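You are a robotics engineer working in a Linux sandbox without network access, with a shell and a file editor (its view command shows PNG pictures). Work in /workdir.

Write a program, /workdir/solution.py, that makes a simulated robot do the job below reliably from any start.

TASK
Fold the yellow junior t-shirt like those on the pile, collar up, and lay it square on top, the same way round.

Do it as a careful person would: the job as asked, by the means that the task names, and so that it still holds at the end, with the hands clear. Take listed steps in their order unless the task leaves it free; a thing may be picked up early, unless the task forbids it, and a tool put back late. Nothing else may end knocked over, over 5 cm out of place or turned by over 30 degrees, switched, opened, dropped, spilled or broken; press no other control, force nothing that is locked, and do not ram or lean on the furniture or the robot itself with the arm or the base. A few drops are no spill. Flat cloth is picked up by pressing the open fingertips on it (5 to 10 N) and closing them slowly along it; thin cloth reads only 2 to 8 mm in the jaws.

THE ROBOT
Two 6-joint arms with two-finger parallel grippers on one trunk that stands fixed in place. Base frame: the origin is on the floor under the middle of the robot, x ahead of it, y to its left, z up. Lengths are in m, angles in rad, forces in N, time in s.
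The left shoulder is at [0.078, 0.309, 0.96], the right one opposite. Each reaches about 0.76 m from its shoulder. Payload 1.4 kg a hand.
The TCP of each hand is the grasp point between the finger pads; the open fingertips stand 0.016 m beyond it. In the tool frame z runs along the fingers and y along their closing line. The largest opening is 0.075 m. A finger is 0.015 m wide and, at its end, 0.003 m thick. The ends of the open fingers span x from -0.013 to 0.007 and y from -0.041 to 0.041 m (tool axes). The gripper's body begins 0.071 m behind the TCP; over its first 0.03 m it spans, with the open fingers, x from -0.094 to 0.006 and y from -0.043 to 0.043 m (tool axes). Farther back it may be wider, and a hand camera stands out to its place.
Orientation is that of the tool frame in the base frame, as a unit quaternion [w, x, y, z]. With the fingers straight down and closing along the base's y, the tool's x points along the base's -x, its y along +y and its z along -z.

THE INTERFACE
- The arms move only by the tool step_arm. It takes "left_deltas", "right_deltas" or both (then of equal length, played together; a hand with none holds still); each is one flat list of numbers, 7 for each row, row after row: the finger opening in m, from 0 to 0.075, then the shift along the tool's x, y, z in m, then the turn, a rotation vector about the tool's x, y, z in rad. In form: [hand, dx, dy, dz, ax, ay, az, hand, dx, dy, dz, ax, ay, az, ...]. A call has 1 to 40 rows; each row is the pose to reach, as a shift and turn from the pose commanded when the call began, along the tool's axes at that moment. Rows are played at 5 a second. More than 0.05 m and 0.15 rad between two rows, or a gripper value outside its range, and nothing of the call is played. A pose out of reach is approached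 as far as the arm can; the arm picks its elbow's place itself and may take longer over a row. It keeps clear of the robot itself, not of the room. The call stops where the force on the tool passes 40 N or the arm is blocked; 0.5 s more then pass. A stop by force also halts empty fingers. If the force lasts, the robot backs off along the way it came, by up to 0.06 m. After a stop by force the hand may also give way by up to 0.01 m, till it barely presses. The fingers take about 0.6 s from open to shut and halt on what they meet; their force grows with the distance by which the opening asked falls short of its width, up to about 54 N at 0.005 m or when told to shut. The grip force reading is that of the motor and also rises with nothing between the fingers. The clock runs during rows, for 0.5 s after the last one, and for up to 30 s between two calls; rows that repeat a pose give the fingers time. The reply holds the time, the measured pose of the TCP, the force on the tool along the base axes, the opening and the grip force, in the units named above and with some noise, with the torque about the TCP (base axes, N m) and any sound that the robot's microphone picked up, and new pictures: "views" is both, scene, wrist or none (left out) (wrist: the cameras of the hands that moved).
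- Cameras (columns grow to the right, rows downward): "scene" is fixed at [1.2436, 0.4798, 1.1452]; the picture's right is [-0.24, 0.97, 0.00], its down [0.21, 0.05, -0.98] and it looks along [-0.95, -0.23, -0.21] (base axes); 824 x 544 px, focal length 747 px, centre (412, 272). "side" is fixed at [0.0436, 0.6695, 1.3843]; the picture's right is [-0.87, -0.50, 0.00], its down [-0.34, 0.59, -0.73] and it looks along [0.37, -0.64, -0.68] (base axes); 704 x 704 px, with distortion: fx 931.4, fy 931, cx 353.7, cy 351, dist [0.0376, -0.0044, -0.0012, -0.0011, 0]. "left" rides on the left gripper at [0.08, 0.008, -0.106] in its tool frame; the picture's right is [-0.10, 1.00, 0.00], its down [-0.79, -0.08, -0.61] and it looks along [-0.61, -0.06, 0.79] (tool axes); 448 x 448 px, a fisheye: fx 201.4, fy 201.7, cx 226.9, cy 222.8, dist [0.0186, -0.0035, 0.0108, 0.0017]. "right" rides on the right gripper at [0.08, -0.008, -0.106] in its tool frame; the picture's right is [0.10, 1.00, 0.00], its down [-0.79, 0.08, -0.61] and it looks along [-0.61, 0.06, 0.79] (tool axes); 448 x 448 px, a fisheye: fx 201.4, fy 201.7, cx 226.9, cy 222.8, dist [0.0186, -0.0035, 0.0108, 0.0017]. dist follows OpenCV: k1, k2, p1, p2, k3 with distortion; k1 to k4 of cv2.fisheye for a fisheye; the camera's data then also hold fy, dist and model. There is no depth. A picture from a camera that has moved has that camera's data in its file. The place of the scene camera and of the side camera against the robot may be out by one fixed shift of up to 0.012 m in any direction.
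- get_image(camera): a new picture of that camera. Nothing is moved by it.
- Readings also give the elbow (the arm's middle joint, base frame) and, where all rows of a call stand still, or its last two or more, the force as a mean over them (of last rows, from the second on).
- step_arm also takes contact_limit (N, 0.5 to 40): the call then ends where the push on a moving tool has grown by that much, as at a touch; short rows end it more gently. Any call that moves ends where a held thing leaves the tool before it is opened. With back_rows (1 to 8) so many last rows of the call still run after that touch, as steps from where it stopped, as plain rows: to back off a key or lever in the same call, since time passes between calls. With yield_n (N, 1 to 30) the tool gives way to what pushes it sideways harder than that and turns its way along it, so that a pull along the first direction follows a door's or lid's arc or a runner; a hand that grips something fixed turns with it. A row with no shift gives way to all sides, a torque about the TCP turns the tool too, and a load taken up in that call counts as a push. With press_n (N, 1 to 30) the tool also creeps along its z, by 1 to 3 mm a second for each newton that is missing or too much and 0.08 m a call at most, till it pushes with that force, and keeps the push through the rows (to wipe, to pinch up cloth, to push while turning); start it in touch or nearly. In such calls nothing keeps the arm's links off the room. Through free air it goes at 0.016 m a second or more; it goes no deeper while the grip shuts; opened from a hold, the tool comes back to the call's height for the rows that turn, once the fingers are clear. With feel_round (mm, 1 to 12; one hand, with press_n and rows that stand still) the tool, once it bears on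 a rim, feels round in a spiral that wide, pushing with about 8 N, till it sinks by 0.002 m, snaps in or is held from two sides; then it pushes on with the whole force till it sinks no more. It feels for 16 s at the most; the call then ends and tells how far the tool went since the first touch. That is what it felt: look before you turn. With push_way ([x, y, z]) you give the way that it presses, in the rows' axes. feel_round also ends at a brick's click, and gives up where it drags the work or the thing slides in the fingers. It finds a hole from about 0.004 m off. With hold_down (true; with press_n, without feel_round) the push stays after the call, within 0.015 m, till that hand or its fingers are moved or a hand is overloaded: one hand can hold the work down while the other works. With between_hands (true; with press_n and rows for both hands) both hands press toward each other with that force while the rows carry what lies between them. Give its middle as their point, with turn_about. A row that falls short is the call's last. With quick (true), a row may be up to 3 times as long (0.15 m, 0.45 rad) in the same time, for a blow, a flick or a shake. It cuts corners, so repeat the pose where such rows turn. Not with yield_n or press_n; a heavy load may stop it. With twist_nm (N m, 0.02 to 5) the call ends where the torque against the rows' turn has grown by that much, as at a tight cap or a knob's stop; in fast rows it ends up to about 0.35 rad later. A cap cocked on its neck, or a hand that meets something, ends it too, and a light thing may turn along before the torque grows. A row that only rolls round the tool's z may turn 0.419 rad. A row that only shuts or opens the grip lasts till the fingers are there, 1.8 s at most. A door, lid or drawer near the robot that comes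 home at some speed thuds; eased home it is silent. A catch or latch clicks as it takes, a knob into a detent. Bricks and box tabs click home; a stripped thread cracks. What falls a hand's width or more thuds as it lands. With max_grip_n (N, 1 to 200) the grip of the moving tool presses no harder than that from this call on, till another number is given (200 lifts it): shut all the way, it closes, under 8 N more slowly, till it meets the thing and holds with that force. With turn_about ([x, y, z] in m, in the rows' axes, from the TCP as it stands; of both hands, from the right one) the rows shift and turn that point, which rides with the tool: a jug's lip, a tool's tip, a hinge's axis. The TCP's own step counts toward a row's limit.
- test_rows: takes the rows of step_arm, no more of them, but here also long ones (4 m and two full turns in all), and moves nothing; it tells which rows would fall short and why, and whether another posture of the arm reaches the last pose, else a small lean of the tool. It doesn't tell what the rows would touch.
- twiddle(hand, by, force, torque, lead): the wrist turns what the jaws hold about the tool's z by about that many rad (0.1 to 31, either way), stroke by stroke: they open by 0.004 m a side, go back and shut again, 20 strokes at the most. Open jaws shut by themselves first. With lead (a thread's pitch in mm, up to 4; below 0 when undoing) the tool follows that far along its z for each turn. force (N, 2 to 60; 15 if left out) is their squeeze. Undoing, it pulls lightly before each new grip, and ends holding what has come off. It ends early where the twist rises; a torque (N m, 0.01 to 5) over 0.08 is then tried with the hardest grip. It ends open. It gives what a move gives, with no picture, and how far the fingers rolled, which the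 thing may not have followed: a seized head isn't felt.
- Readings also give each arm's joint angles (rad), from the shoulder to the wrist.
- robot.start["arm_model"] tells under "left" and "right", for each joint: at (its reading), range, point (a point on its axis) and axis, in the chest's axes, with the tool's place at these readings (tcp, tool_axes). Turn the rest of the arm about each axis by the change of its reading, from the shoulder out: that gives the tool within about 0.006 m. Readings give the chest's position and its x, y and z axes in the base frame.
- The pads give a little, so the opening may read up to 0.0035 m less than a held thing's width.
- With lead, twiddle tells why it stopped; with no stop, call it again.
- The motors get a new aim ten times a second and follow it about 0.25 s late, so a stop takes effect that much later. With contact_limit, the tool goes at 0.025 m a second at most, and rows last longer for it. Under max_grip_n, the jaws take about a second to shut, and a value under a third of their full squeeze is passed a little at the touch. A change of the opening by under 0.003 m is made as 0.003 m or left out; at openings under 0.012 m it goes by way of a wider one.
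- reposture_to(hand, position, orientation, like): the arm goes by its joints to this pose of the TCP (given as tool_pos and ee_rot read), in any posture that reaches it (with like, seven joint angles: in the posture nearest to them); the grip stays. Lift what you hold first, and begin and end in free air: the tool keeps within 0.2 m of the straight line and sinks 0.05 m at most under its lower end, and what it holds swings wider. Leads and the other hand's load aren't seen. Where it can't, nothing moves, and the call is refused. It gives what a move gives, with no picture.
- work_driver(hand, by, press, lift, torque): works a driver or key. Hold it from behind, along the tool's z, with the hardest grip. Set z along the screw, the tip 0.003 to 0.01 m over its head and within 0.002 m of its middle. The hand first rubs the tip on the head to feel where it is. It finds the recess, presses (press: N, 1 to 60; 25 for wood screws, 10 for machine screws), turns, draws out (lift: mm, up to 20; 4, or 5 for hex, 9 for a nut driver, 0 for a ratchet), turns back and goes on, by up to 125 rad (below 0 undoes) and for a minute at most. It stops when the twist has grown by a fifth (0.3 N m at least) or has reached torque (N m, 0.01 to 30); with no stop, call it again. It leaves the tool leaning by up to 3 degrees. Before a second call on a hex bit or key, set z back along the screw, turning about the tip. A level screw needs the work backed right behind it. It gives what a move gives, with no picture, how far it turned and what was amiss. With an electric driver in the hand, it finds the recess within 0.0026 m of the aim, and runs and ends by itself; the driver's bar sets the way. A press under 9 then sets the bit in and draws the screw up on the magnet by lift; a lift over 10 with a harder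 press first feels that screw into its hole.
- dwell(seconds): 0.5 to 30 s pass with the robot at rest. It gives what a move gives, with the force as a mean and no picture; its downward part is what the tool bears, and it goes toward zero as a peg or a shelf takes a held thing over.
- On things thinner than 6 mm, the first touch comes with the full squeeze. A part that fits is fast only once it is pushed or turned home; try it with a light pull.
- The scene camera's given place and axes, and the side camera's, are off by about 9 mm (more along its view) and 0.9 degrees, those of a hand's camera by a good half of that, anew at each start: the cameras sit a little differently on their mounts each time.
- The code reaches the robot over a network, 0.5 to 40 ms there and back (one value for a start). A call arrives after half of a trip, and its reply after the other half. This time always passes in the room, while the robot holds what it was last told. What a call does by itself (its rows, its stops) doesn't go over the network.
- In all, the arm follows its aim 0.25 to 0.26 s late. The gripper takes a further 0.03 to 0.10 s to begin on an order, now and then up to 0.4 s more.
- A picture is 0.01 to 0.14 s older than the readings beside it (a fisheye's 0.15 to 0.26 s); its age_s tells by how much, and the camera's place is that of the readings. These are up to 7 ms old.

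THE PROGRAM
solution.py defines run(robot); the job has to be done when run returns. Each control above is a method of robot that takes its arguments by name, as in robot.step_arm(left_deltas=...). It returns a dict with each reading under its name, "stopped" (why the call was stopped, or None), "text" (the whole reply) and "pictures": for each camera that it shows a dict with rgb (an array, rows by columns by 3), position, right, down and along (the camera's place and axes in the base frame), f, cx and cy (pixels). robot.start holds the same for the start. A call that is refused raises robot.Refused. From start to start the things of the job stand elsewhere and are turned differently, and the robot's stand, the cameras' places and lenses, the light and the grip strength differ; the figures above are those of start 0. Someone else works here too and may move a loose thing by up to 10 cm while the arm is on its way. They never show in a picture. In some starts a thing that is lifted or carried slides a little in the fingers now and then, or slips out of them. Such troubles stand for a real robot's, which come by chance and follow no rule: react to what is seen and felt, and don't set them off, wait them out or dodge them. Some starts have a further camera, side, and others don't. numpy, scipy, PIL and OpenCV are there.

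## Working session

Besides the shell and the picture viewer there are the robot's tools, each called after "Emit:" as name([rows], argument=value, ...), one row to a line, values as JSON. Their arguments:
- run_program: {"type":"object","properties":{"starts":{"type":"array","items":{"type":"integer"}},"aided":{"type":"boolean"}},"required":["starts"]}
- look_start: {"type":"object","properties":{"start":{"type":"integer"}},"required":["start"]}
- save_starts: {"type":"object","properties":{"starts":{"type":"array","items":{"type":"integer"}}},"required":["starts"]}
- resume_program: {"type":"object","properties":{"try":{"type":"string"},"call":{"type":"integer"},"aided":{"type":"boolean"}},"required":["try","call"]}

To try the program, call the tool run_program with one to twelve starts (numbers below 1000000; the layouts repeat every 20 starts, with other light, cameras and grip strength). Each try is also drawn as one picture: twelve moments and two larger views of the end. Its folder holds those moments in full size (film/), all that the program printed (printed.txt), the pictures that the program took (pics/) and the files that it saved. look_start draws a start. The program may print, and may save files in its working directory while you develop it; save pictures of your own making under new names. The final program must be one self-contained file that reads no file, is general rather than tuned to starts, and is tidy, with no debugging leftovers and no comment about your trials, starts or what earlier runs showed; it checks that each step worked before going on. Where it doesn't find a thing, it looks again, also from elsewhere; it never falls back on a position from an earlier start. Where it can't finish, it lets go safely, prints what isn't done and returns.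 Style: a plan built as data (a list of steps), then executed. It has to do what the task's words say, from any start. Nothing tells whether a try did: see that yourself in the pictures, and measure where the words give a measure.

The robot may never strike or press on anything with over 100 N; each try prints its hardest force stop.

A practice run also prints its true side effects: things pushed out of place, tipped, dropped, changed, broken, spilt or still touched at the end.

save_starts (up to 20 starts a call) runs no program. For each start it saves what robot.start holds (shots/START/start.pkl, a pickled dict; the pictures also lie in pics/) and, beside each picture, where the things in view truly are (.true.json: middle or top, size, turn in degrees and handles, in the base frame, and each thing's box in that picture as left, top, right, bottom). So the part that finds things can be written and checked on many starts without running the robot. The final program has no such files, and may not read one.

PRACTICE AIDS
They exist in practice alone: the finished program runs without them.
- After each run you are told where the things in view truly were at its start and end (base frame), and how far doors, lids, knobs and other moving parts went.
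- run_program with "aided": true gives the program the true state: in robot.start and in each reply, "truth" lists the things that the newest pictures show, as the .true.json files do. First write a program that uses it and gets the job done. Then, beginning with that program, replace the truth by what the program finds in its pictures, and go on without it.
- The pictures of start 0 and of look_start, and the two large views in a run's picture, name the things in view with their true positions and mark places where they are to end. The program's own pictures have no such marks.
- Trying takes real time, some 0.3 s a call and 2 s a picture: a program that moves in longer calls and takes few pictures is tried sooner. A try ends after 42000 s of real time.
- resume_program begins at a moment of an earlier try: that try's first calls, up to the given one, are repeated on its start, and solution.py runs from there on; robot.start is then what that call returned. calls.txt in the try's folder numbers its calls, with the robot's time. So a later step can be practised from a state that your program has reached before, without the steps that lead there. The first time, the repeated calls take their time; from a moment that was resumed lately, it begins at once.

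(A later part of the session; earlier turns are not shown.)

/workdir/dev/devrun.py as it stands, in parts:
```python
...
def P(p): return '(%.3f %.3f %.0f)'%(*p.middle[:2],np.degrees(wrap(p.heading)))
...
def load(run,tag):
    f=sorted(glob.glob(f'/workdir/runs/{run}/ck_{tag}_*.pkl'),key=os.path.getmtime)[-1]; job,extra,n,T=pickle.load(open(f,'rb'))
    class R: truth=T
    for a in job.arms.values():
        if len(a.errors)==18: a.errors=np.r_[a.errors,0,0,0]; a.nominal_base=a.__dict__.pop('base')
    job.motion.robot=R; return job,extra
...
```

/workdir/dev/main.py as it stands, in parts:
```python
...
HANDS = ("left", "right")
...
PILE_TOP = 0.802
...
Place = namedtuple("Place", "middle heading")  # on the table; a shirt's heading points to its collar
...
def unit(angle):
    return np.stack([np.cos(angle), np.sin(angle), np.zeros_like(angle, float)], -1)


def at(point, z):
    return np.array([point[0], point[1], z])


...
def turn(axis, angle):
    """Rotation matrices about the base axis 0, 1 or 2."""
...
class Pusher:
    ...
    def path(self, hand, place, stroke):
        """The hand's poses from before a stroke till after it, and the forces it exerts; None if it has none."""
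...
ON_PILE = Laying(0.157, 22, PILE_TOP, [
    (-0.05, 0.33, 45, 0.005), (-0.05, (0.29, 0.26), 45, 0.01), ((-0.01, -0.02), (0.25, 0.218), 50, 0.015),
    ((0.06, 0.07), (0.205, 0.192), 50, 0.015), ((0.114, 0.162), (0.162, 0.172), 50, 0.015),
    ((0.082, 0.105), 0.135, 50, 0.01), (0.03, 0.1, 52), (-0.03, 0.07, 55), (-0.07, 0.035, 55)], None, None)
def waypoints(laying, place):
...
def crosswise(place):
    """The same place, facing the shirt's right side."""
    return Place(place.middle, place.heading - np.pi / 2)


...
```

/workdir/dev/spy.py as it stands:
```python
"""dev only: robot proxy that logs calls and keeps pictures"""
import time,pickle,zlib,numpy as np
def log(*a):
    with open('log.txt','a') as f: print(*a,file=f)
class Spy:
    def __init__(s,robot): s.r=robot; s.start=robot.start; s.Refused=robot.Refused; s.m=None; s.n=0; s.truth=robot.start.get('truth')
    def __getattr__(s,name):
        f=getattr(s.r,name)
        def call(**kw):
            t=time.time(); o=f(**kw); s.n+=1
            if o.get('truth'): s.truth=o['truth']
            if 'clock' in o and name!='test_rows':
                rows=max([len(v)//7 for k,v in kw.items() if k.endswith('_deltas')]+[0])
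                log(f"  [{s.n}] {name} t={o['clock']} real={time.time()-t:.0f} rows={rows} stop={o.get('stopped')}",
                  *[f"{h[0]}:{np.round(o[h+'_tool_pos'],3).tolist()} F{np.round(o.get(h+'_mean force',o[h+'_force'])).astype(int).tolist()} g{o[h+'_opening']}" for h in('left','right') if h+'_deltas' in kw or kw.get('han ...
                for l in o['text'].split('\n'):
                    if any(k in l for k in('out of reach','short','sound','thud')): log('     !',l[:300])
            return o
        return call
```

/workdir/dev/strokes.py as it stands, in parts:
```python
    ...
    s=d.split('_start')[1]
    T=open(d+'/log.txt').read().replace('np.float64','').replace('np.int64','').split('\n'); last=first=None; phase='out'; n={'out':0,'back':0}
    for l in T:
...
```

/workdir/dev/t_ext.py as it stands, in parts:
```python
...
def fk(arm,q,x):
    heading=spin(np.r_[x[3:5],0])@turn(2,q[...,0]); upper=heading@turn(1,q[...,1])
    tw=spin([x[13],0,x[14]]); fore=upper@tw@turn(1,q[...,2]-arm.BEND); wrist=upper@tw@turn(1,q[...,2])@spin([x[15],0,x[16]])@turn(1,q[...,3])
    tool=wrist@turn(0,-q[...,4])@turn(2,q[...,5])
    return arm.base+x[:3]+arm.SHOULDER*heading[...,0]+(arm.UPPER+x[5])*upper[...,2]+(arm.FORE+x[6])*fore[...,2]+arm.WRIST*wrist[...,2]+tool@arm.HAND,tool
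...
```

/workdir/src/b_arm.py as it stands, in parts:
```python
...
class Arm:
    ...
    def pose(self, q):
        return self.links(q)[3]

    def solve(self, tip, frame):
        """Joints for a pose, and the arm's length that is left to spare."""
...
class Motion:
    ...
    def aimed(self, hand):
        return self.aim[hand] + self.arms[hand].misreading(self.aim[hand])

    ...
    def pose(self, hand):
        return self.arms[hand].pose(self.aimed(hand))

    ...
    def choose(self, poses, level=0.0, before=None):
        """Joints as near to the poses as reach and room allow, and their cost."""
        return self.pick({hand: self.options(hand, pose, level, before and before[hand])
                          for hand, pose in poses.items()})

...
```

View /workdir/v/s.png

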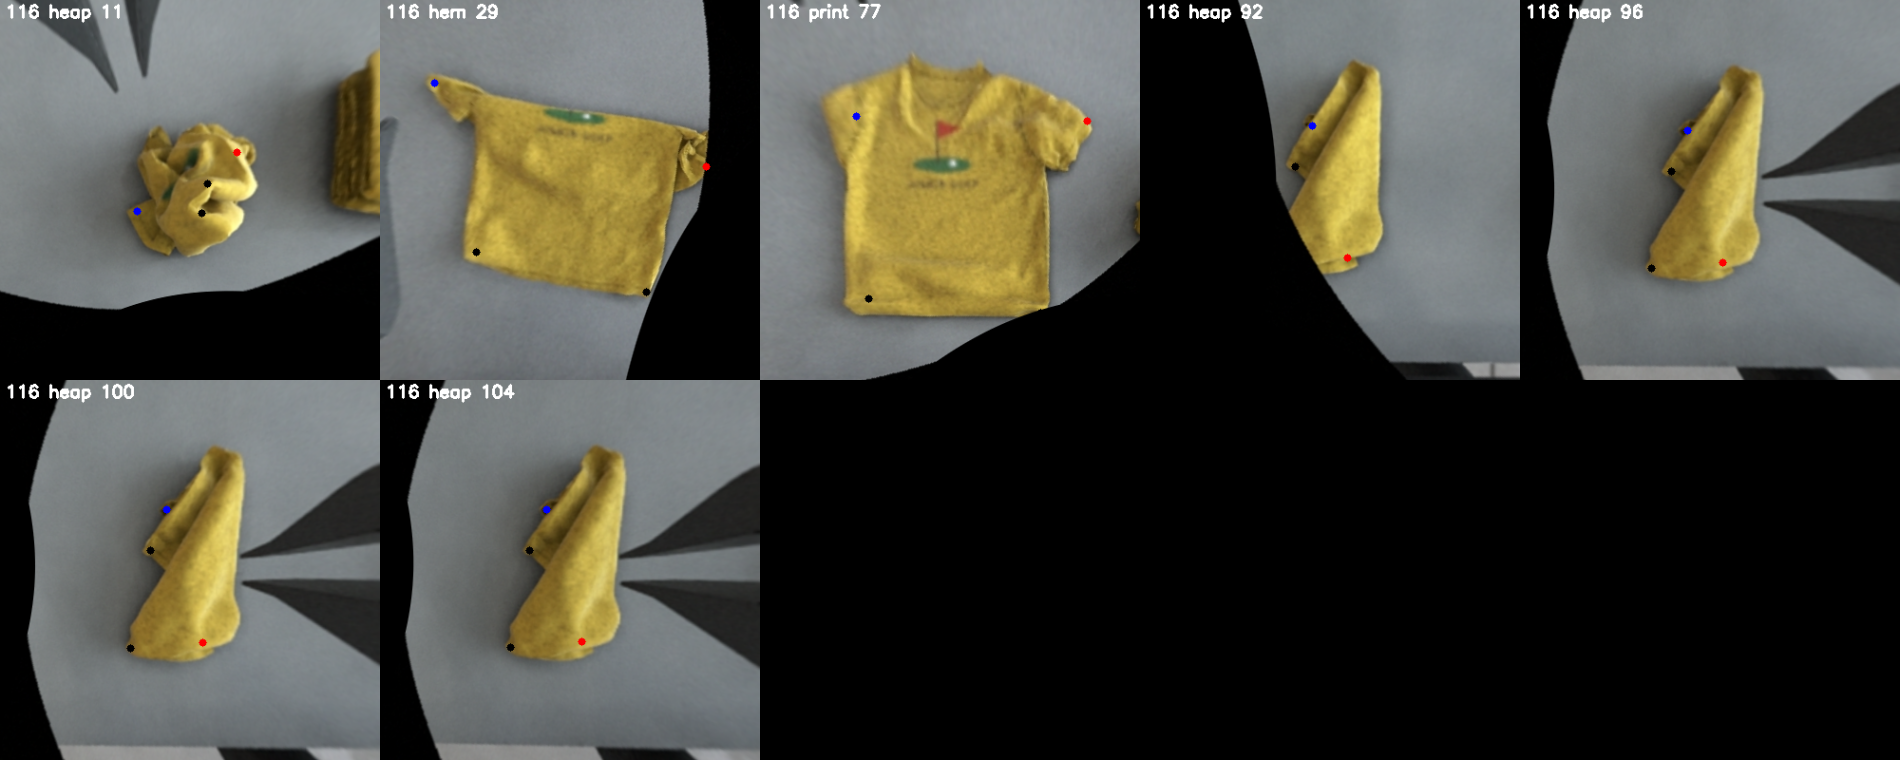

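```bash
cd /workdir/dev; cat hang.py; cat film.py; cat > t_lay.py <<'E'
from devrun import *
import re
for run in sys.argv[1:]:
    fs=sorted(glob.glob(f'/workdir/runs/{run}/ck_hang*.pkl'),key=os.path.getmtime); job,_,n,T=pickle.load(open(fs[-1],'rb')); m=job.motion
    mid=(m.pose('left').tip+m.pose('right').tip)/2; u=unit(job.pile.heading)
    goal=Place(job.pile.middle+((mid-job.pile.middle)@u)*u,job.pile.heading)
    print(run,'call',n,'pile',P(job.pile),'site',P(job.pile_site),'half',P(job.half_site),'off %.3f'%((mid-job.pile.middle)@u))
    before={h:m.aimed(h) for h in HANDS}; Rm=turn(2,job.pile.heading-np.pi/2)
    for w in waypoints(ON_PILE,crosswise(goal)):
        q,c=m.choose(w,before=before); before=q; s=''
        for h in HANDS:
            tip,fr=m.arms[h].pose(q[h]); z=fr[:,2]@Rm; y=fr[:,1]@Rm; sp=m.arms[h].solve(tip,fr)[1]
            s+='  %s tip %s tilt %3.0f lean %3.0f close-line-along %5.2f spare %.3f'%(h[0],np.round((tip-at(job.pile.middle,PILE_TOP))@Rm,3),np.degrees(np.arctan2(z[0],-z[2])),np.degrees(np.arcsin(z[1])),y[1],sp)
        print('  %.2f'%c,s)
E
python3 t_lay.py 095_start104 095_start106 095_start118 095_start124 095_start113 095_start119 095_start110
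```

```text
#!/usr/bin/env python3
"""hang.py size RUN [index]: scene picture of the last (or index-th) hang"""
from devrun import *
from geo import sheet,Image
import json
ims=[]; k=int(sys.argv[3]) if len(sys.argv)>3 else -1
for d in sorted(glob.glob(f'/workdir/runs/{int(sys.argv[2]):03d}_start*')):
    cks=sorted(glob.glob(d+'/ck_hang*.pkl'),key=os.path.getmtime); job,_,n,_=pickle.load(open(cks[k],'rb')); m=job.motion
    calls=[l for l in open(d+'/log.txt') if 'CK hang' in l or 'SETBACK' in l]
    idx=[i for i,l in enumerate(calls) if 'CK hang' in l][k]
    f=sorted(glob.glob(d+'/pics/*scene.png'))[1:][idx]
    c=json.load(open(f[:-4]+'.json')); v=(m.pose('left').tip+m.pose('right').tip)/2-.11*UP-c['position']; z=v@c['along']; px=(c['cx']+c['f']*(v@c['right'])/z,c['cy']+c['f']*(v@c['down'])/z); n=int(c['f']*.42/z)
    im=cv2.resize(cv2.getRectSubPix(np.array(Image.open(f).convert('RGB')),(n,n),px),(400,400),interpolation=cv2.INTER_CUBIC)
    cv2.putText(im,d.split('start')[1],(5,18),0,.6,(255,0,0),2); ims.append(im)
sheet(ims,4,'/workdir/v/s.png',int(sys.argv[1]))
#!/usr/bin/env python3
"""film.py size RUN..: scene pictures of a filmed lay and the top view"""
from devrun import *
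from geo import sheet,Image
from laid import top,rel
import json
ims=[]
for r in sys.argv[2:]:
  d=glob.glob(f'/workdir/runs/{int(r):03d}_start*')[0]; job,_=load(os.path.basename(d),'laid'); sh,pl=truth(job)
  for f in sorted(glob.glob(d+'/pics/*scene.png'))[-7:]:
    c=json.load(open(f[:-4]+'.json')); v=at(pl.middle+.03*unit(pl.heading-np.pi/2),.87)-c['position']; z=v@c['along']; px=(c['cx']+c['f']*(v@c['right'])/z,c['cy']+c['f']*(v@c['down'])/z); n=int(c['f']*.36/z)
    ims.append(cv2.resize(cv2.getRectSubPix(np.array(Image.open(f).convert('RGB')),(n,n),px),(400,400),interpolation=cv2.INTER_CUBIC))
  v=min(job.calibration.views[-4:],key=lambda v:length(at(v.position-job.middle,0))); im,px=top(v,pl,.825,.16)
  cv2.polylines(im,[np.array([px(p) for p in pile_points(pl)[[0,2,8,6]]])],True,(255,0,255),1); cv2.putText(im,r,(5,18),0,.6,(255,255,255),2); ims.append(im)
  print(r,'mid',rel(sh['centre'],pl),'corners',[rel(p,pl) for p in sh['corners']],'top',sh['top_z'])
sheet(ims,4,'/workdir/v/s.png',int(sys.argv[1]))
095_start104 call 163 pile (0.613 -0.178 90) site (0.610 -0.180 90) half (0.440 0.160 45) off -0.009
  0.09   l tip [-0.05   0.075  0.33 ] tilt  61 lean -28 close-line-along  0.13 spare 0.014  r tip [-0.05  -0.082  0.33 ] tilt  45 lean  22 close-line-along  0.00 spare 0.060
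  0.08   l tip [-0.05  0.08  0.29] tilt  57 lean -27 close-line-along  0.10 spare 0.023  r tip [-0.05  -0.077  0.26 ] tilt  37 lean  21 close-line-along -0.01 spare 0.075
  0.08   l tip [-0.01   0.085  0.25 ] tilt  58 lean -25 close-line-along  0.07 spare 0.021  r tip [-0.02  -0.072  0.218] tilt  38 lean  21 close-line-along -0.01 spare 0.083
  0.17   l tip [0.06  0.085 0.205] tilt  67 lean -26 close-line-along  0.12 spare 0.014  r tip [ 0.07  -0.072  0.192] tilt  46 lean  22 close-line-along -0.00 spare 0.055
  0.64   l tip [0.114 0.085 0.162] tilt  85 lean -34 close-line-along  0.43 spare 0.013  r tip [ 0.162 -0.072  0.172] tilt  58 lean  22 close-line-along  0.01 spare 0.024
  0.19   l tip [0.082 0.08  0.135] tilt  71 lean -27 close-line-along  0.16 spare 0.018  r tip [ 0.105 -0.077  0.135] tilt  46 lean  22 close-line-along -0.00 spare 0.045
  0.15   l tip [0.03 0.07 0.1 ] tilt  56 lean -23 close-line-along  0.03 spare 0.020  r tip [ 0.03  -0.087  0.1  ] tilt  36 lean  21 close-line-along -0.01 spare 0.085
  0.26   l tip [-0.03  0.07  0.07] tilt  51 lean -21 close-line-along -0.03 spare 0.050  r tip [-0.03  -0.087  0.07 ] tilt  31 lean  21 close-line-along -0.02 spare 0.129
  0.25   l tip [-0.07   0.07   0.035] tilt  51 lean -20 close-line-along -0.04 spare 0.081  r tip [-0.07  -0.087  0.035] tilt  31 lean  21 close-line-along -0.02 spare 0.178
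095_start106 call 185 pile (0.608 -0.170 96) site (0.610 -0.180 90) half (0.440 0.160 45) off -0.007
  0.08   l tip [-0.05   0.077  0.33 ] tilt  61 lean -29 close-line-along  0.15 spare 0.019  r tip [-0.05 -0.08  0.33] tilt  45 lean  22 close-line-along -0.00 spare 0.050
  0.06   l tip [-0.05   0.082  0.29 ] tilt  53 lean -26 close-line-along  0.07 spare 0.013  r tip [-0.05  -0.075  0.26 ] tilt  37 lean  22 close-line-along  0.00 spare 0.064
  0.07   l tip [-0.01   0.087  0.25 ] tilt  54 lean -24 close-line-along  0.04 spare 0.016  r tip [-0.02  -0.07   0.218] tilt  38 lean  22 close-line-along  0.00 spare 0.071
  0.15   l tip [0.06  0.087 0.205] tilt  62 lean -26 close-line-along  0.11 spare 0.021  r tip [ 0.07  -0.07   0.192] tilt  50 lean  22 close-line-along -0.00 spare 0.059
  0.29   l tip [0.114 0.087 0.162] tilt  71 lean -28 close-line-along  0.17 spare 0.016  r tip [ 0.162 -0.07   0.172] tilt  62 lean  22 close-line-along -0.00 spare 0.023
  0.08   l tip [0.082 0.082 0.135] tilt  62 lean -26 close-line-along  0.10 spare 0.020  r tip [ 0.105 -0.075  0.135] tilt  50 lean  22 close-line-along  0.00 spare 0.046
  0.10   l tip [0.03  0.072 0.1  ] tilt  52 lean -22 close-line-along  0.00 spare 0.022  r tip [ 0.03  -0.085  0.1  ] tilt  40 lean  22 close-line-along  0.00 spare 0.086
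  0.20   l tip [-0.03   0.072  0.07 ] tilt  48 lean -18 close-line-along -0.08 spare 0.044  r tip [-0.03  -0.085  0.07 ] tilt  35 lean  22 close-line-along  0.01 spare 0.130
  0.20   l tip [-0.07   0.072  0.035] tilt  48 lean -18 close-line-along -0.08 spare 0.070  r tip [-0.07  -0.085  0.035] tilt  35 lean  22 close-line-along  0.01 spare 0.178
095_start118 call 96 pile (0.636 -0.178 85) site (0.610 -0.180 90) half (0.440 0.160 45) off -0.007
  0.12   l tip [-0.05   0.076  0.33 ] tilt  66 lean -28 close-line-along  0.15 spare 0.022  r tip [-0.05  -0.081  0.33 ] tilt  45 lean  22 close-line-along  0.00 spare 0.057
  0.08   l tip [-0.05   0.081  0.29 ] tilt  57 lean -26 close-line-along  0.09 spare 0.015  r tip [-0.05  -0.076  0.26 ] tilt  37 lean  21 close-line-along -0.02 spare 0.069
  0.13   l tip [-0.01   0.086  0.25 ] tilt  63 lean -25 close-line-along  0.09 spare 0.024  r tip [-0.02  -0.071  0.218] tilt  38 lean  20 close-line-along -0.03 spare 0.075
  0.29   l tip [0.06  0.086 0.205] tilt  76 lean -27 close-line-along  0.17 spare 0.017  r tip [ 0.07  -0.071  0.192] tilt  50 lean  22 close-line-along -0.00 spare 0.063
  7.05   l tip [0.108 0.09  0.162] tilt  95 lean -32 close-line-along  0.47 spare -0.000  r tip [ 0.162 -0.071  0.172] tilt  62 lean  23 close-line-along  0.02 spare 0.026
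  0.45   l tip [0.082 0.081 0.135] tilt  85 lean -28 close-line-along  0.23 spare 0.014  r tip [ 0.105 -0.076  0.135] tilt  50 lean  22 close-line-along  0.00 spare 0.050
  0.18   l tip [0.03  0.071 0.1  ] tilt  65 lean -25 close-line-along  0.09 spare 0.027  r tip [ 0.03  -0.086  0.1  ] tilt  40 lean  21 close-line-along -0.02 spare 0.093
  0.21   l tip [-0.03   0.071  0.07 ] tilt  59 lean -23 close-line-along  0.03 spare 0.064  r tip [-0.03  -0.086  0.07 ] tilt  34 lean  20 close-line-along -0.04 spare 0.137
  0.20   l tip [-0.07   0.071  0.035] tilt  55 lean -22 close-line-along  0.00 spare 0.087  r tip [-0.07  -0.086  0.035] tilt  40 lean  26 close-line-along  0.07 spare 0.202
095_start124 call 142 pile (0.623 -0.174 91) site (0.610 -0.180 90) half (0.440 0.160 45) off -0.005
  0.09   l tip [-0.05   0.079  0.33 ] tilt  61 lean -28 close-line-along  0.14 spare 0.014  r tip [-0.05  -0.078  0.33 ] tilt  45 lean  22 close-line-along  0.00 spare 0.054
  0.07   l tip [-0.05   0.084  0.29 ] tilt  57 lean -27 close-line-along  0.10 spare 0.023  r tip [-0.05  -0.073  0.26 ] tilt  37 lean  22 close-line-along -0.01 spare 0.068
  0.08   l tip [-0.01   0.089  0.25 ] tilt  58 lean -25 close-line-along  0.07 spare 0.020  r tip [-0.02  -0.068  0.218] tilt  38 lean  21 close-line-along -0.01 spare 0.075
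  0.17   l tip [0.06  0.089 0.205] tilt  67 lean -27 close-line-along  0.13 spare 0.013  r tip [ 0.07  -0.068  0.192] tilt  50 lean  22 close-line-along  0.00 spare 0.062
  0.79   l tip [0.114 0.089 0.162] tilt  90 lean -33 close-line-along  0.46 spare 0.013  r tip [ 0.162 -0.068  0.172] tilt  62 lean  22 close-line-along  0.01 spare 0.026
  0.21   l tip [0.082 0.084 0.135] tilt  71 lean -27 close-line-along  0.16 spare 0.016  r tip [ 0.105 -0.073  0.135] tilt  50 lean  22 close-line-along  0.00 spare 0.049
  0.12   l tip [0.03  0.074 0.1  ] tilt  56 lean -23 close-line-along  0.03 spare 0.018  r tip [ 0.03  -0.083  0.1  ] tilt  40 lean  22 close-line-along -0.01 spare 0.091
  0.22   l tip [-0.03   0.074  0.07 ] tilt  47 lean -19 close-line-along -0.07 spare 0.035  r tip [-0.03  -0.083  0.07 ] tilt  41 lean  27 close-line-along  0.09 spare 0.155
  0.20   l tip [-0.07   0.074  0.035] tilt  47 lean -19 close-line-along -0.07 spare 0.065  r tip [-0.07  -0.083  0.035] tilt  41 lean  27 close-line-along  0.09 spare 0.202
095_start113 call 129 pile (0.461 -0.272 69) site (0.460 -0.280 70) half (0.510 0.040 55) off -0.006
  0.05   l tip [-0.05   0.077  0.33 ] tilt  53 lean -25 close-line-along  0.05 spare 0.015  r tip [-0.05 -0.08  0.33] tilt  41 lean  21 close-line-along -0.01 spare 0.138
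  0.06   l tip [-0.05   0.082  0.29 ] tilt  49 lean -23 close-line-along  0.03 spare 0.024  r tip [-0.05  -0.075  0.26 ] tilt  37 lean  20 close-line-along -0.03 spare 0.184
  0.07   l tip [-0.01   0.087  0.25 ] tilt  50 lean -22 close-line-along  0.00 spare 0.021  r tip [-0.02  -0.07   0.218] tilt  42 lean  20 close-line-along -0.03 spare 0.225
  0.12   l tip [0.06  0.087 0.205] tilt  58 lean -24 close-line-along  0.05 spare 0.016  r tip [ 0.07  -0.07   0.192] tilt  46 lean  21 close-line-along -0.01 spare 0.203
  0.24   l tip [0.114 0.087 0.162] tilt  71 lean -26 close-line-along  0.12 spare 0.014  r tip [ 0.162 -0.07   0.172] tilt  50 lean  22 close-line-along  0.00 spare 0.156
  0.07   l tip [0.082 0.082 0.135] tilt  58 lean -24 close-line-along  0.05 spare 0.014  r tip [ 0.105 -0.075  0.135] tilt  46 lean  21 close-line-along -0.01 spare 0.207
  0.13   l tip [0.03  0.072 0.1  ] tilt  47 lean -25 close-line-along  0.07 spare 0.026  r tip [ 0.03  -0.085  0.1  ] tilt  44 lean  21 close-line-along -0.02 spare 0.281
  0.20   l tip [-0.03   0.072  0.07 ] tilt  41 lean -23 close-line-along  0.01 spare 0.061  r tip [-0.03  -0.085  0.07 ] tilt  47 lean  21 close-line-along -0.03 spare 0.359
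  0.20   l tip [-0.07   0.072  0.035] tilt  41 lean -22 close-line-along  0.01 spare 0.099  r tip [-0.07  -0.085  0.035] tilt  42 lean  25 close-line-along  0.05 spare 0.393
095_start119 call 113 pile (0.430 -0.275 60) site (0.430 -0.280 60) half (0.510 0.040 55) off -0.006
  0.03   l tip [-0.05   0.077  0.33 ] tilt  53 lean -24 close-line-along  0.04 spare 0.019  r tip [-0.05 -0.08  0.33] tilt  41 lean  21 close-line-along -0.02 spare 0.148
  0.06   l tip [-0.05   0.082  0.29 ] tilt  49 lean -23 close-line-along  0.02 spare 0.028  r tip [-0.05  -0.075  0.26 ] tilt  37 lean  19 close-line-along -0.04 spare 0.199
  0.08   l tip [-0.01   0.087  0.25 ] tilt  50 lean -22 close-line-along  0.00 spare 0.023  r tip [-0.02  -0.07   0.218] tilt  42 lean  20 close-line-along -0.04 spare 0.246
  0.15   l tip [0.06  0.087 0.205] tilt  58 lean -23 close-line-along  0.03 spare 0.013  r tip [ 0.07  -0.07   0.192] tilt  46 lean  21 close-line-along -0.02 spare 0.241
  0.33   l tip [0.114 0.087 0.162] tilt  76 lean -25 close-line-along  0.10 spare 0.015  r tip [ 0.162 -0.07   0.172] tilt  50 lean  22 close-line-along  0.00 spare 0.206
  0.09   l tip [0.082 0.082 0.135] tilt  63 lean -24 close-line-along  0.05 spare 0.021  r tip [ 0.105 -0.075  0.135] tilt  46 lean  21 close-line-along -0.02 spare 0.255
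  0.09   l tip [0.03  0.072 0.1  ] tilt  52 lean -22 close-line-along  0.00 spare 0.041  r tip [ 0.03  -0.085  0.1  ] tilt  44 lean  20 close-line-along -0.04 spare 0.326
  0.15   l tip [-0.03   0.072  0.07 ] tilt  47 lean -20 close-line-along -0.04 spare 0.083  r tip [-0.03  -0.085  0.07 ] tilt  47 lean  20 close-line-along -0.04 spare 0.397
  0.17   l tip [-0.07   0.072  0.035] tilt  47 lean -20 close-line-along -0.04 spare 0.123  r tip [-0.07  -0.085  0.035] tilt  37 lean  22 close-line-along -0.00 spare 0.407
095_start110 call 130 pile (0.398 -0.313 90) site (0.400 -0.320 90) half (0.510 0.010 55) off -0.001
  0.12   l tip [-0.05   0.083  0.33 ] tilt  62 lean -33 close-line-along  0.23 spare 0.021  r tip [-0.05  -0.074  0.33 ] tilt  45 lean  22 close-line-along  0.28 spare 0.117
  0.09   l tip [-0.05   0.088  0.29 ] tilt  54 lean -29 close-line-along  0.14 spare 0.017  r tip [-0.05  -0.069  0.26 ] tilt  38 lean  24 close-line-along  0.27 spare 0.156
  0.09   l tip [-0.01   0.093  0.25 ] tilt  53 lean -24 close-line-along  0.05 spare 0.016  r tip [-0.02  -0.064  0.218] tilt  39 lean  24 close-line-along  0.19 spare 0.189
  0.10   l tip [0.06  0.093 0.205] tilt  53 lean -24 close-line-along  0.04 spare 0.016  r tip [ 0.07  -0.064  0.192] tilt  43 lean  23 close-line-along  0.04 spare 0.183
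  0.11   l tip [0.114 0.093 0.162] tilt  57 lean -26 close-line-along  0.09 spare 0.024  r tip [ 0.162 -0.064  0.172] tilt  46 lean  22 close-line-along  0.01 spare 0.146
  0.05   l tip [0.082 0.088 0.135] tilt  53 lean -24 close-line-along  0.04 spare 0.027  r tip [ 0.105 -0.069  0.135] tilt  43 lean  23 close-line-along  0.02 spare 0.191
  0.08   l tip [0.03  0.078 0.1  ] tilt  52 lean -22 close-line-along  0.00 spare 0.036  r tip [ 0.03  -0.079  0.1  ] tilt  45 lean  23 close-line-along  0.14 spare 0.263
  0.07   l tip [-0.03   0.078  0.07 ] tilt  52 lean -20 close-line-along -0.05 spare 0.049  r tip [-0.03  -0.079  0.07 ] tilt  48 lean  23 close-line-along  0.27 spare 0.323
  0.18   l tip [-0.07   0.078  0.035] tilt  40 lean -24 close-line-along  0.04 spare 0.060  r tip [-0.07  -0.079  0.035] tilt  48 lean  24 close-line-along  0.42 spare 0.354
```

```bash
cd /workdir; for d in runs/095_start* runs/083_start*; do echo $(basename $d) $(grep -hE "^   half|^   edge|^   flat" $d/log.txt | sed 's/np.float64//g; s/Place(middle=array//; s/heading=//' | sed -E 's/([0-9]\.[0-9]{3})[0-9]+/\1/g'); done; sed -n '/>> fold_onto/,/>> pat/p' runs/095_start124/log.txt | cut -c1-200
```

```text
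095_start103 flat ([0.574, 0.082, 0. ]), (-0.002)) [-0.154 0.165] 1.0 0.123 half ([0.505, 0.004, 0. ]), (0.955)) -0.118 0.108 ((-0.118), (0.108)) 1.0 edge -0.118
095_start104 flat ([0.553, 0.253, 0. ]), (-0.269)) [-0.159 0.162] 1.0 0.132 half ([0.451, 0.167, 0. ]), (0.809)) -0.128 0.113 ((-0.128), (0.113)) 1.0 edge -0.126
095_start106 flat ([0.554, 0.247, 0. ]), (-0.291)) [-0.154 0.164] 1.0 0.134 flat ([0.534, 0.229, 0. ]), (-0.306)) [-0.153 0.175] 1.0 0.135 half ([0.459, 0.185, 0. ]), (0.798)) -0.125 0.109 ((-0.125), (0.109)) 1.0 edge -0.125
095_start107 flat ([0.569, 0.125, 0. ]), (-0.033)) [-0.155 0.161] 1.0 0.123 half ([0.52 , 0.062, 0. ]), (0.954)) -0.120 0.110 ((-0.120), (0.110)) 1.0 edge -0.121
095_start110 flat ([0.567, 0.051, 0. ]), (0.023)) [-0.158 0.166] 1.0 0.127 half ([0.503, 0.011, 0. ]), (0.993)) -0.121 0.106 ((-0.121), (0.106)) 1.0 edge -0.118
095_start113 flat ([0.557, 0.209, 0. ]), (-0.290)) [-0.157 0.166] 1.0 0.127 half ([0.512, 0.044, 0. ]), (0.973)) -0.121 0.112 ((-0.121), (0.112)) 1.0 edge -0.121
095_start114 flat ([0.57 , 0.059, 0. ]), (0.014)) [-0.147 0.171] 1.0 0.132 half ([0.504, 0.022, 0. ]), (0.957)) -0.132 0.115 ((-0.132), (0.115)) 1.0 edge -0.131
095_start116 flat ([0.559, 0.136, 0. ]), (4.440e-16)) [-0.146 0.17 ] 1.0 0.129
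095_start118 flat ([0.561, 0.247, 0. ]), (0.012)) [-0.161 0.158] 1.0 0.129 half ([0.448, 0.161, 0. ]), (0.786)) -0.123 0.110 ((-0.123), (0.110)) 1.0 edge -0.124
095_start119 flat ([0.549, 0.151, 0. ]), (0.009)) [-0.144 0.167] 0.998 0.122 half ([0.507, 0.042, 0. ]), (0.974)) -0.130 0.109 ((-0.130), (0.109)) 1.0 edge -0.126
095_start124 flat ([0.556, 0.262, 0. ]), (-0.252)) [-0.154 0.163] 1.0 0.130 half ([0.448, 0.158, 0. ]), (0.809)) -0.122 0.108 ((-0.122), (0.108)) 1.0 edge -0.121
095_start126 flat ([0.552, 0.247, 0. ]), (-0.239)) [-0.154 0.164] 1.0 0.132 half ([0.442, 0.161, 0. ]), (0.785)) -0.120 0.112 ((-0.120), (0.112)) 1.0 edge -0.120
083_start183 flat ([0.568, 0.086, 0. ]), (0.029)) [-0.156 0.164] 1.0 0.120 half ([0.503, 0.015, 0. ]), (0.977)) -0.115 0.109 ((-0.115), (0.109)) 1.0 edge -0.115
083_start184
083_start186
083_start187 flat ([0.56 , 0.102, 0. ]), (0.009)) [-0.15 0.165] 1.0 0.114 half ([0.526, 0.082, 0. ]), (0.819)) -0.128 0.111 ((-0.128), (0.111)) 1.0 edge -0.126
083_start188 flat ([0.566, 0.133, 0. ]), (0.042)) [-0.154 0.166] 1.0 0.121 half ([0.509, 0.063, 0. ]), (1.023)) -0.123 0.109 ((-0.125), (0.109)) 1.0 edge -0.123
083_start190 flat ([0.554, 0.164, 0. ]), (0.033)) [-0.147 0.171] 1.0 0.127 half ([0.499, 0.021, 0. ]), (0.968)) -0.119 0.110 ((-0.119), (0.110)) 1.0 edge -0.116
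083_start191 flat ([0.565, 0.079, 0. ]), (-0.025)) [-0.157 0.163] 1.0 0.129 half ([0.513, 0.057, 0. ]), (0.809)) -0.124 0.108 ((-0.124), (0.108)) 1.0 edge -0.123
083_start193 flat ([0.558, 0.206, 0. ]), (-0.266)) [-0.156 0.163] 1.0 0.121 half ([0.517, 0.012, 0. ]), (1.000)) -0.120 0.112 ((-0.121), (0.112)) 1.0 edge -0.121
083_start194 flat ([0.562, 0.138, 0. ]), (0.006)) [-0.152 0.164] 1.0 0.126 half ([0.474, 0.062, 0. ]), (0.981)) -0.123 0.108 ((-0.123), (0.108)) 1.0 edge -0.121
083_start198 flat ([0.565, 0.243, 0. ]), (0.033)) [-0.158 0.165] 1.0 0.131 half ([0.445, 0.181, 0. ]), (0.445)) -0.126 0.112 ((-0.126), (0.112)) 1.0 edge -0.125
>> fold_onto_pile
  [133] step_arm t=274.7 real=3 rows=10 stop=None l:[0.355, 0.419, 0.99] F[-4, -1, -2] g0.0146 r:[0.597, -0.131, 0.949] F[-4, -2, -1] g0.0147
  [134] step_arm t=279.7 real=4 rows=22 stop=None l:[0.536, -0.19, 0.992] F[-4, 5, -1] g0.0146 r:[0.366, -0.422, 0.976] F[3, 0, 1] g0.0147
  [135] step_arm t=283.3 real=3 rows=13 stop=None l:[0.524, 0.17, 1.042] F[5, -2, 2] g0.0146 r:[0.378, 0.025, 1.037] F[-4, -3, -3] g0.0147
  [136] step_arm t=286.6 real=3 rows=13 stop=None l:[0.388, 0.238, 0.977] F[3, -1, 2] g0.0146 r:[0.466, 0.024, 1.035] F[3, 2, 1] g0.0147
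  truth open 0.52 hem [[0.383, 0.311, 0.742], [0.601, 0.095, 0.742]] sleeves [[0.589, 0.006, 0.741], [0.368, 0.284, 0.745]] neck [0.521, 0.225, 0.742] corners [[0.342, 0.316, 0.751], [0.256, 0.182, 0.
== CK print call 136 t=286.6
   half Place(middle=array([0.448, 0.158, 0.   ]), heading=np.float64(0.8091451901505089)) -0.12208528130635773 0.10891033462764578 (np.float64(-0.12208528130635773), np.float64(0.10891033462764578)) 
   edge -0.121
   take cost 0.02
  [137] step_arm t=290.4 real=2 rows=11 stop=None l:[0.407, 0.262, 0.902] F[-4, -1, -1] g0.0741 r:[0.3, 0.149, 0.909] F[-4, -8, 0] g0.0743
  [138] step_arm t=292.4 real=1 rows=7 stop=None l:[0.418, 0.261, 0.787] F[1, 0, 1] g0.0741 r:[0.301, 0.158, 0.794] F[-1, 0, 1] g0.0743
  [139] step_arm t=293.7 real=12 rows=4 stop=None l:[0.416, 0.262, 0.76] F[1, 0, 7] g0.0741 r:[0.304, 0.161, 0.768] F[0, -2, 4] g0.0743
  [140] step_arm t=297.8 real=73 rows=8 stop=None l:[0.412, 0.263, 0.759] F[-1, 0, 12] g0.0063 r:[0.304, 0.162, 0.767] F[-1, -3, 9] g0.0064
   took [0.0063, 0.0064]
  [141] step_arm t=303.9 real=116 rows=27 stop=None l:[0.551, -0.096, 1.138] F[-5, 4, -3] g0.0062 r:[0.557, -0.257, 1.145] F[2, 2, 3] g0.0064
== CK hang8 call 142 t=303.9
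  [143] step_arm t=310.9 real=158 rows=32 stop=None l:[0.542, -0.11, 0.852] F[4, -4, -1] g0.0062 r:[0.547, -0.265, 0.852] F[3, 1, -1] g0.0063
  [144] step_arm t=312.2 real=18 rows=3 stop=None l:[0.541, -0.106, 0.849] F[2, -3, -2] g0.0251 r:[0.548, -0.27, 0.852] F[3, 1, -2] g0.0253
  [145] step_arm t=313.3 real=15 rows=3 stop=None l:[0.503, -0.082, 0.87] F[2, -4, -3] g0.0251 r:[0.515, -0.292, 0.885] F[4, 1, -1] g0.0253
  [146] step_arm t=314.2 real=7 rows=2 stop=None l:[0.5, -0.079, 0.898] F[0, 2, -2] g0.0251 r:[0.508, -0.291, 0.905] F[-1, 1, -2] g0.0253
>> pat_down
```

```bash
cd /workdir/dev; rm -f ../v/s.png; python3 hang.py 400 95
```

```text
(no output)
```

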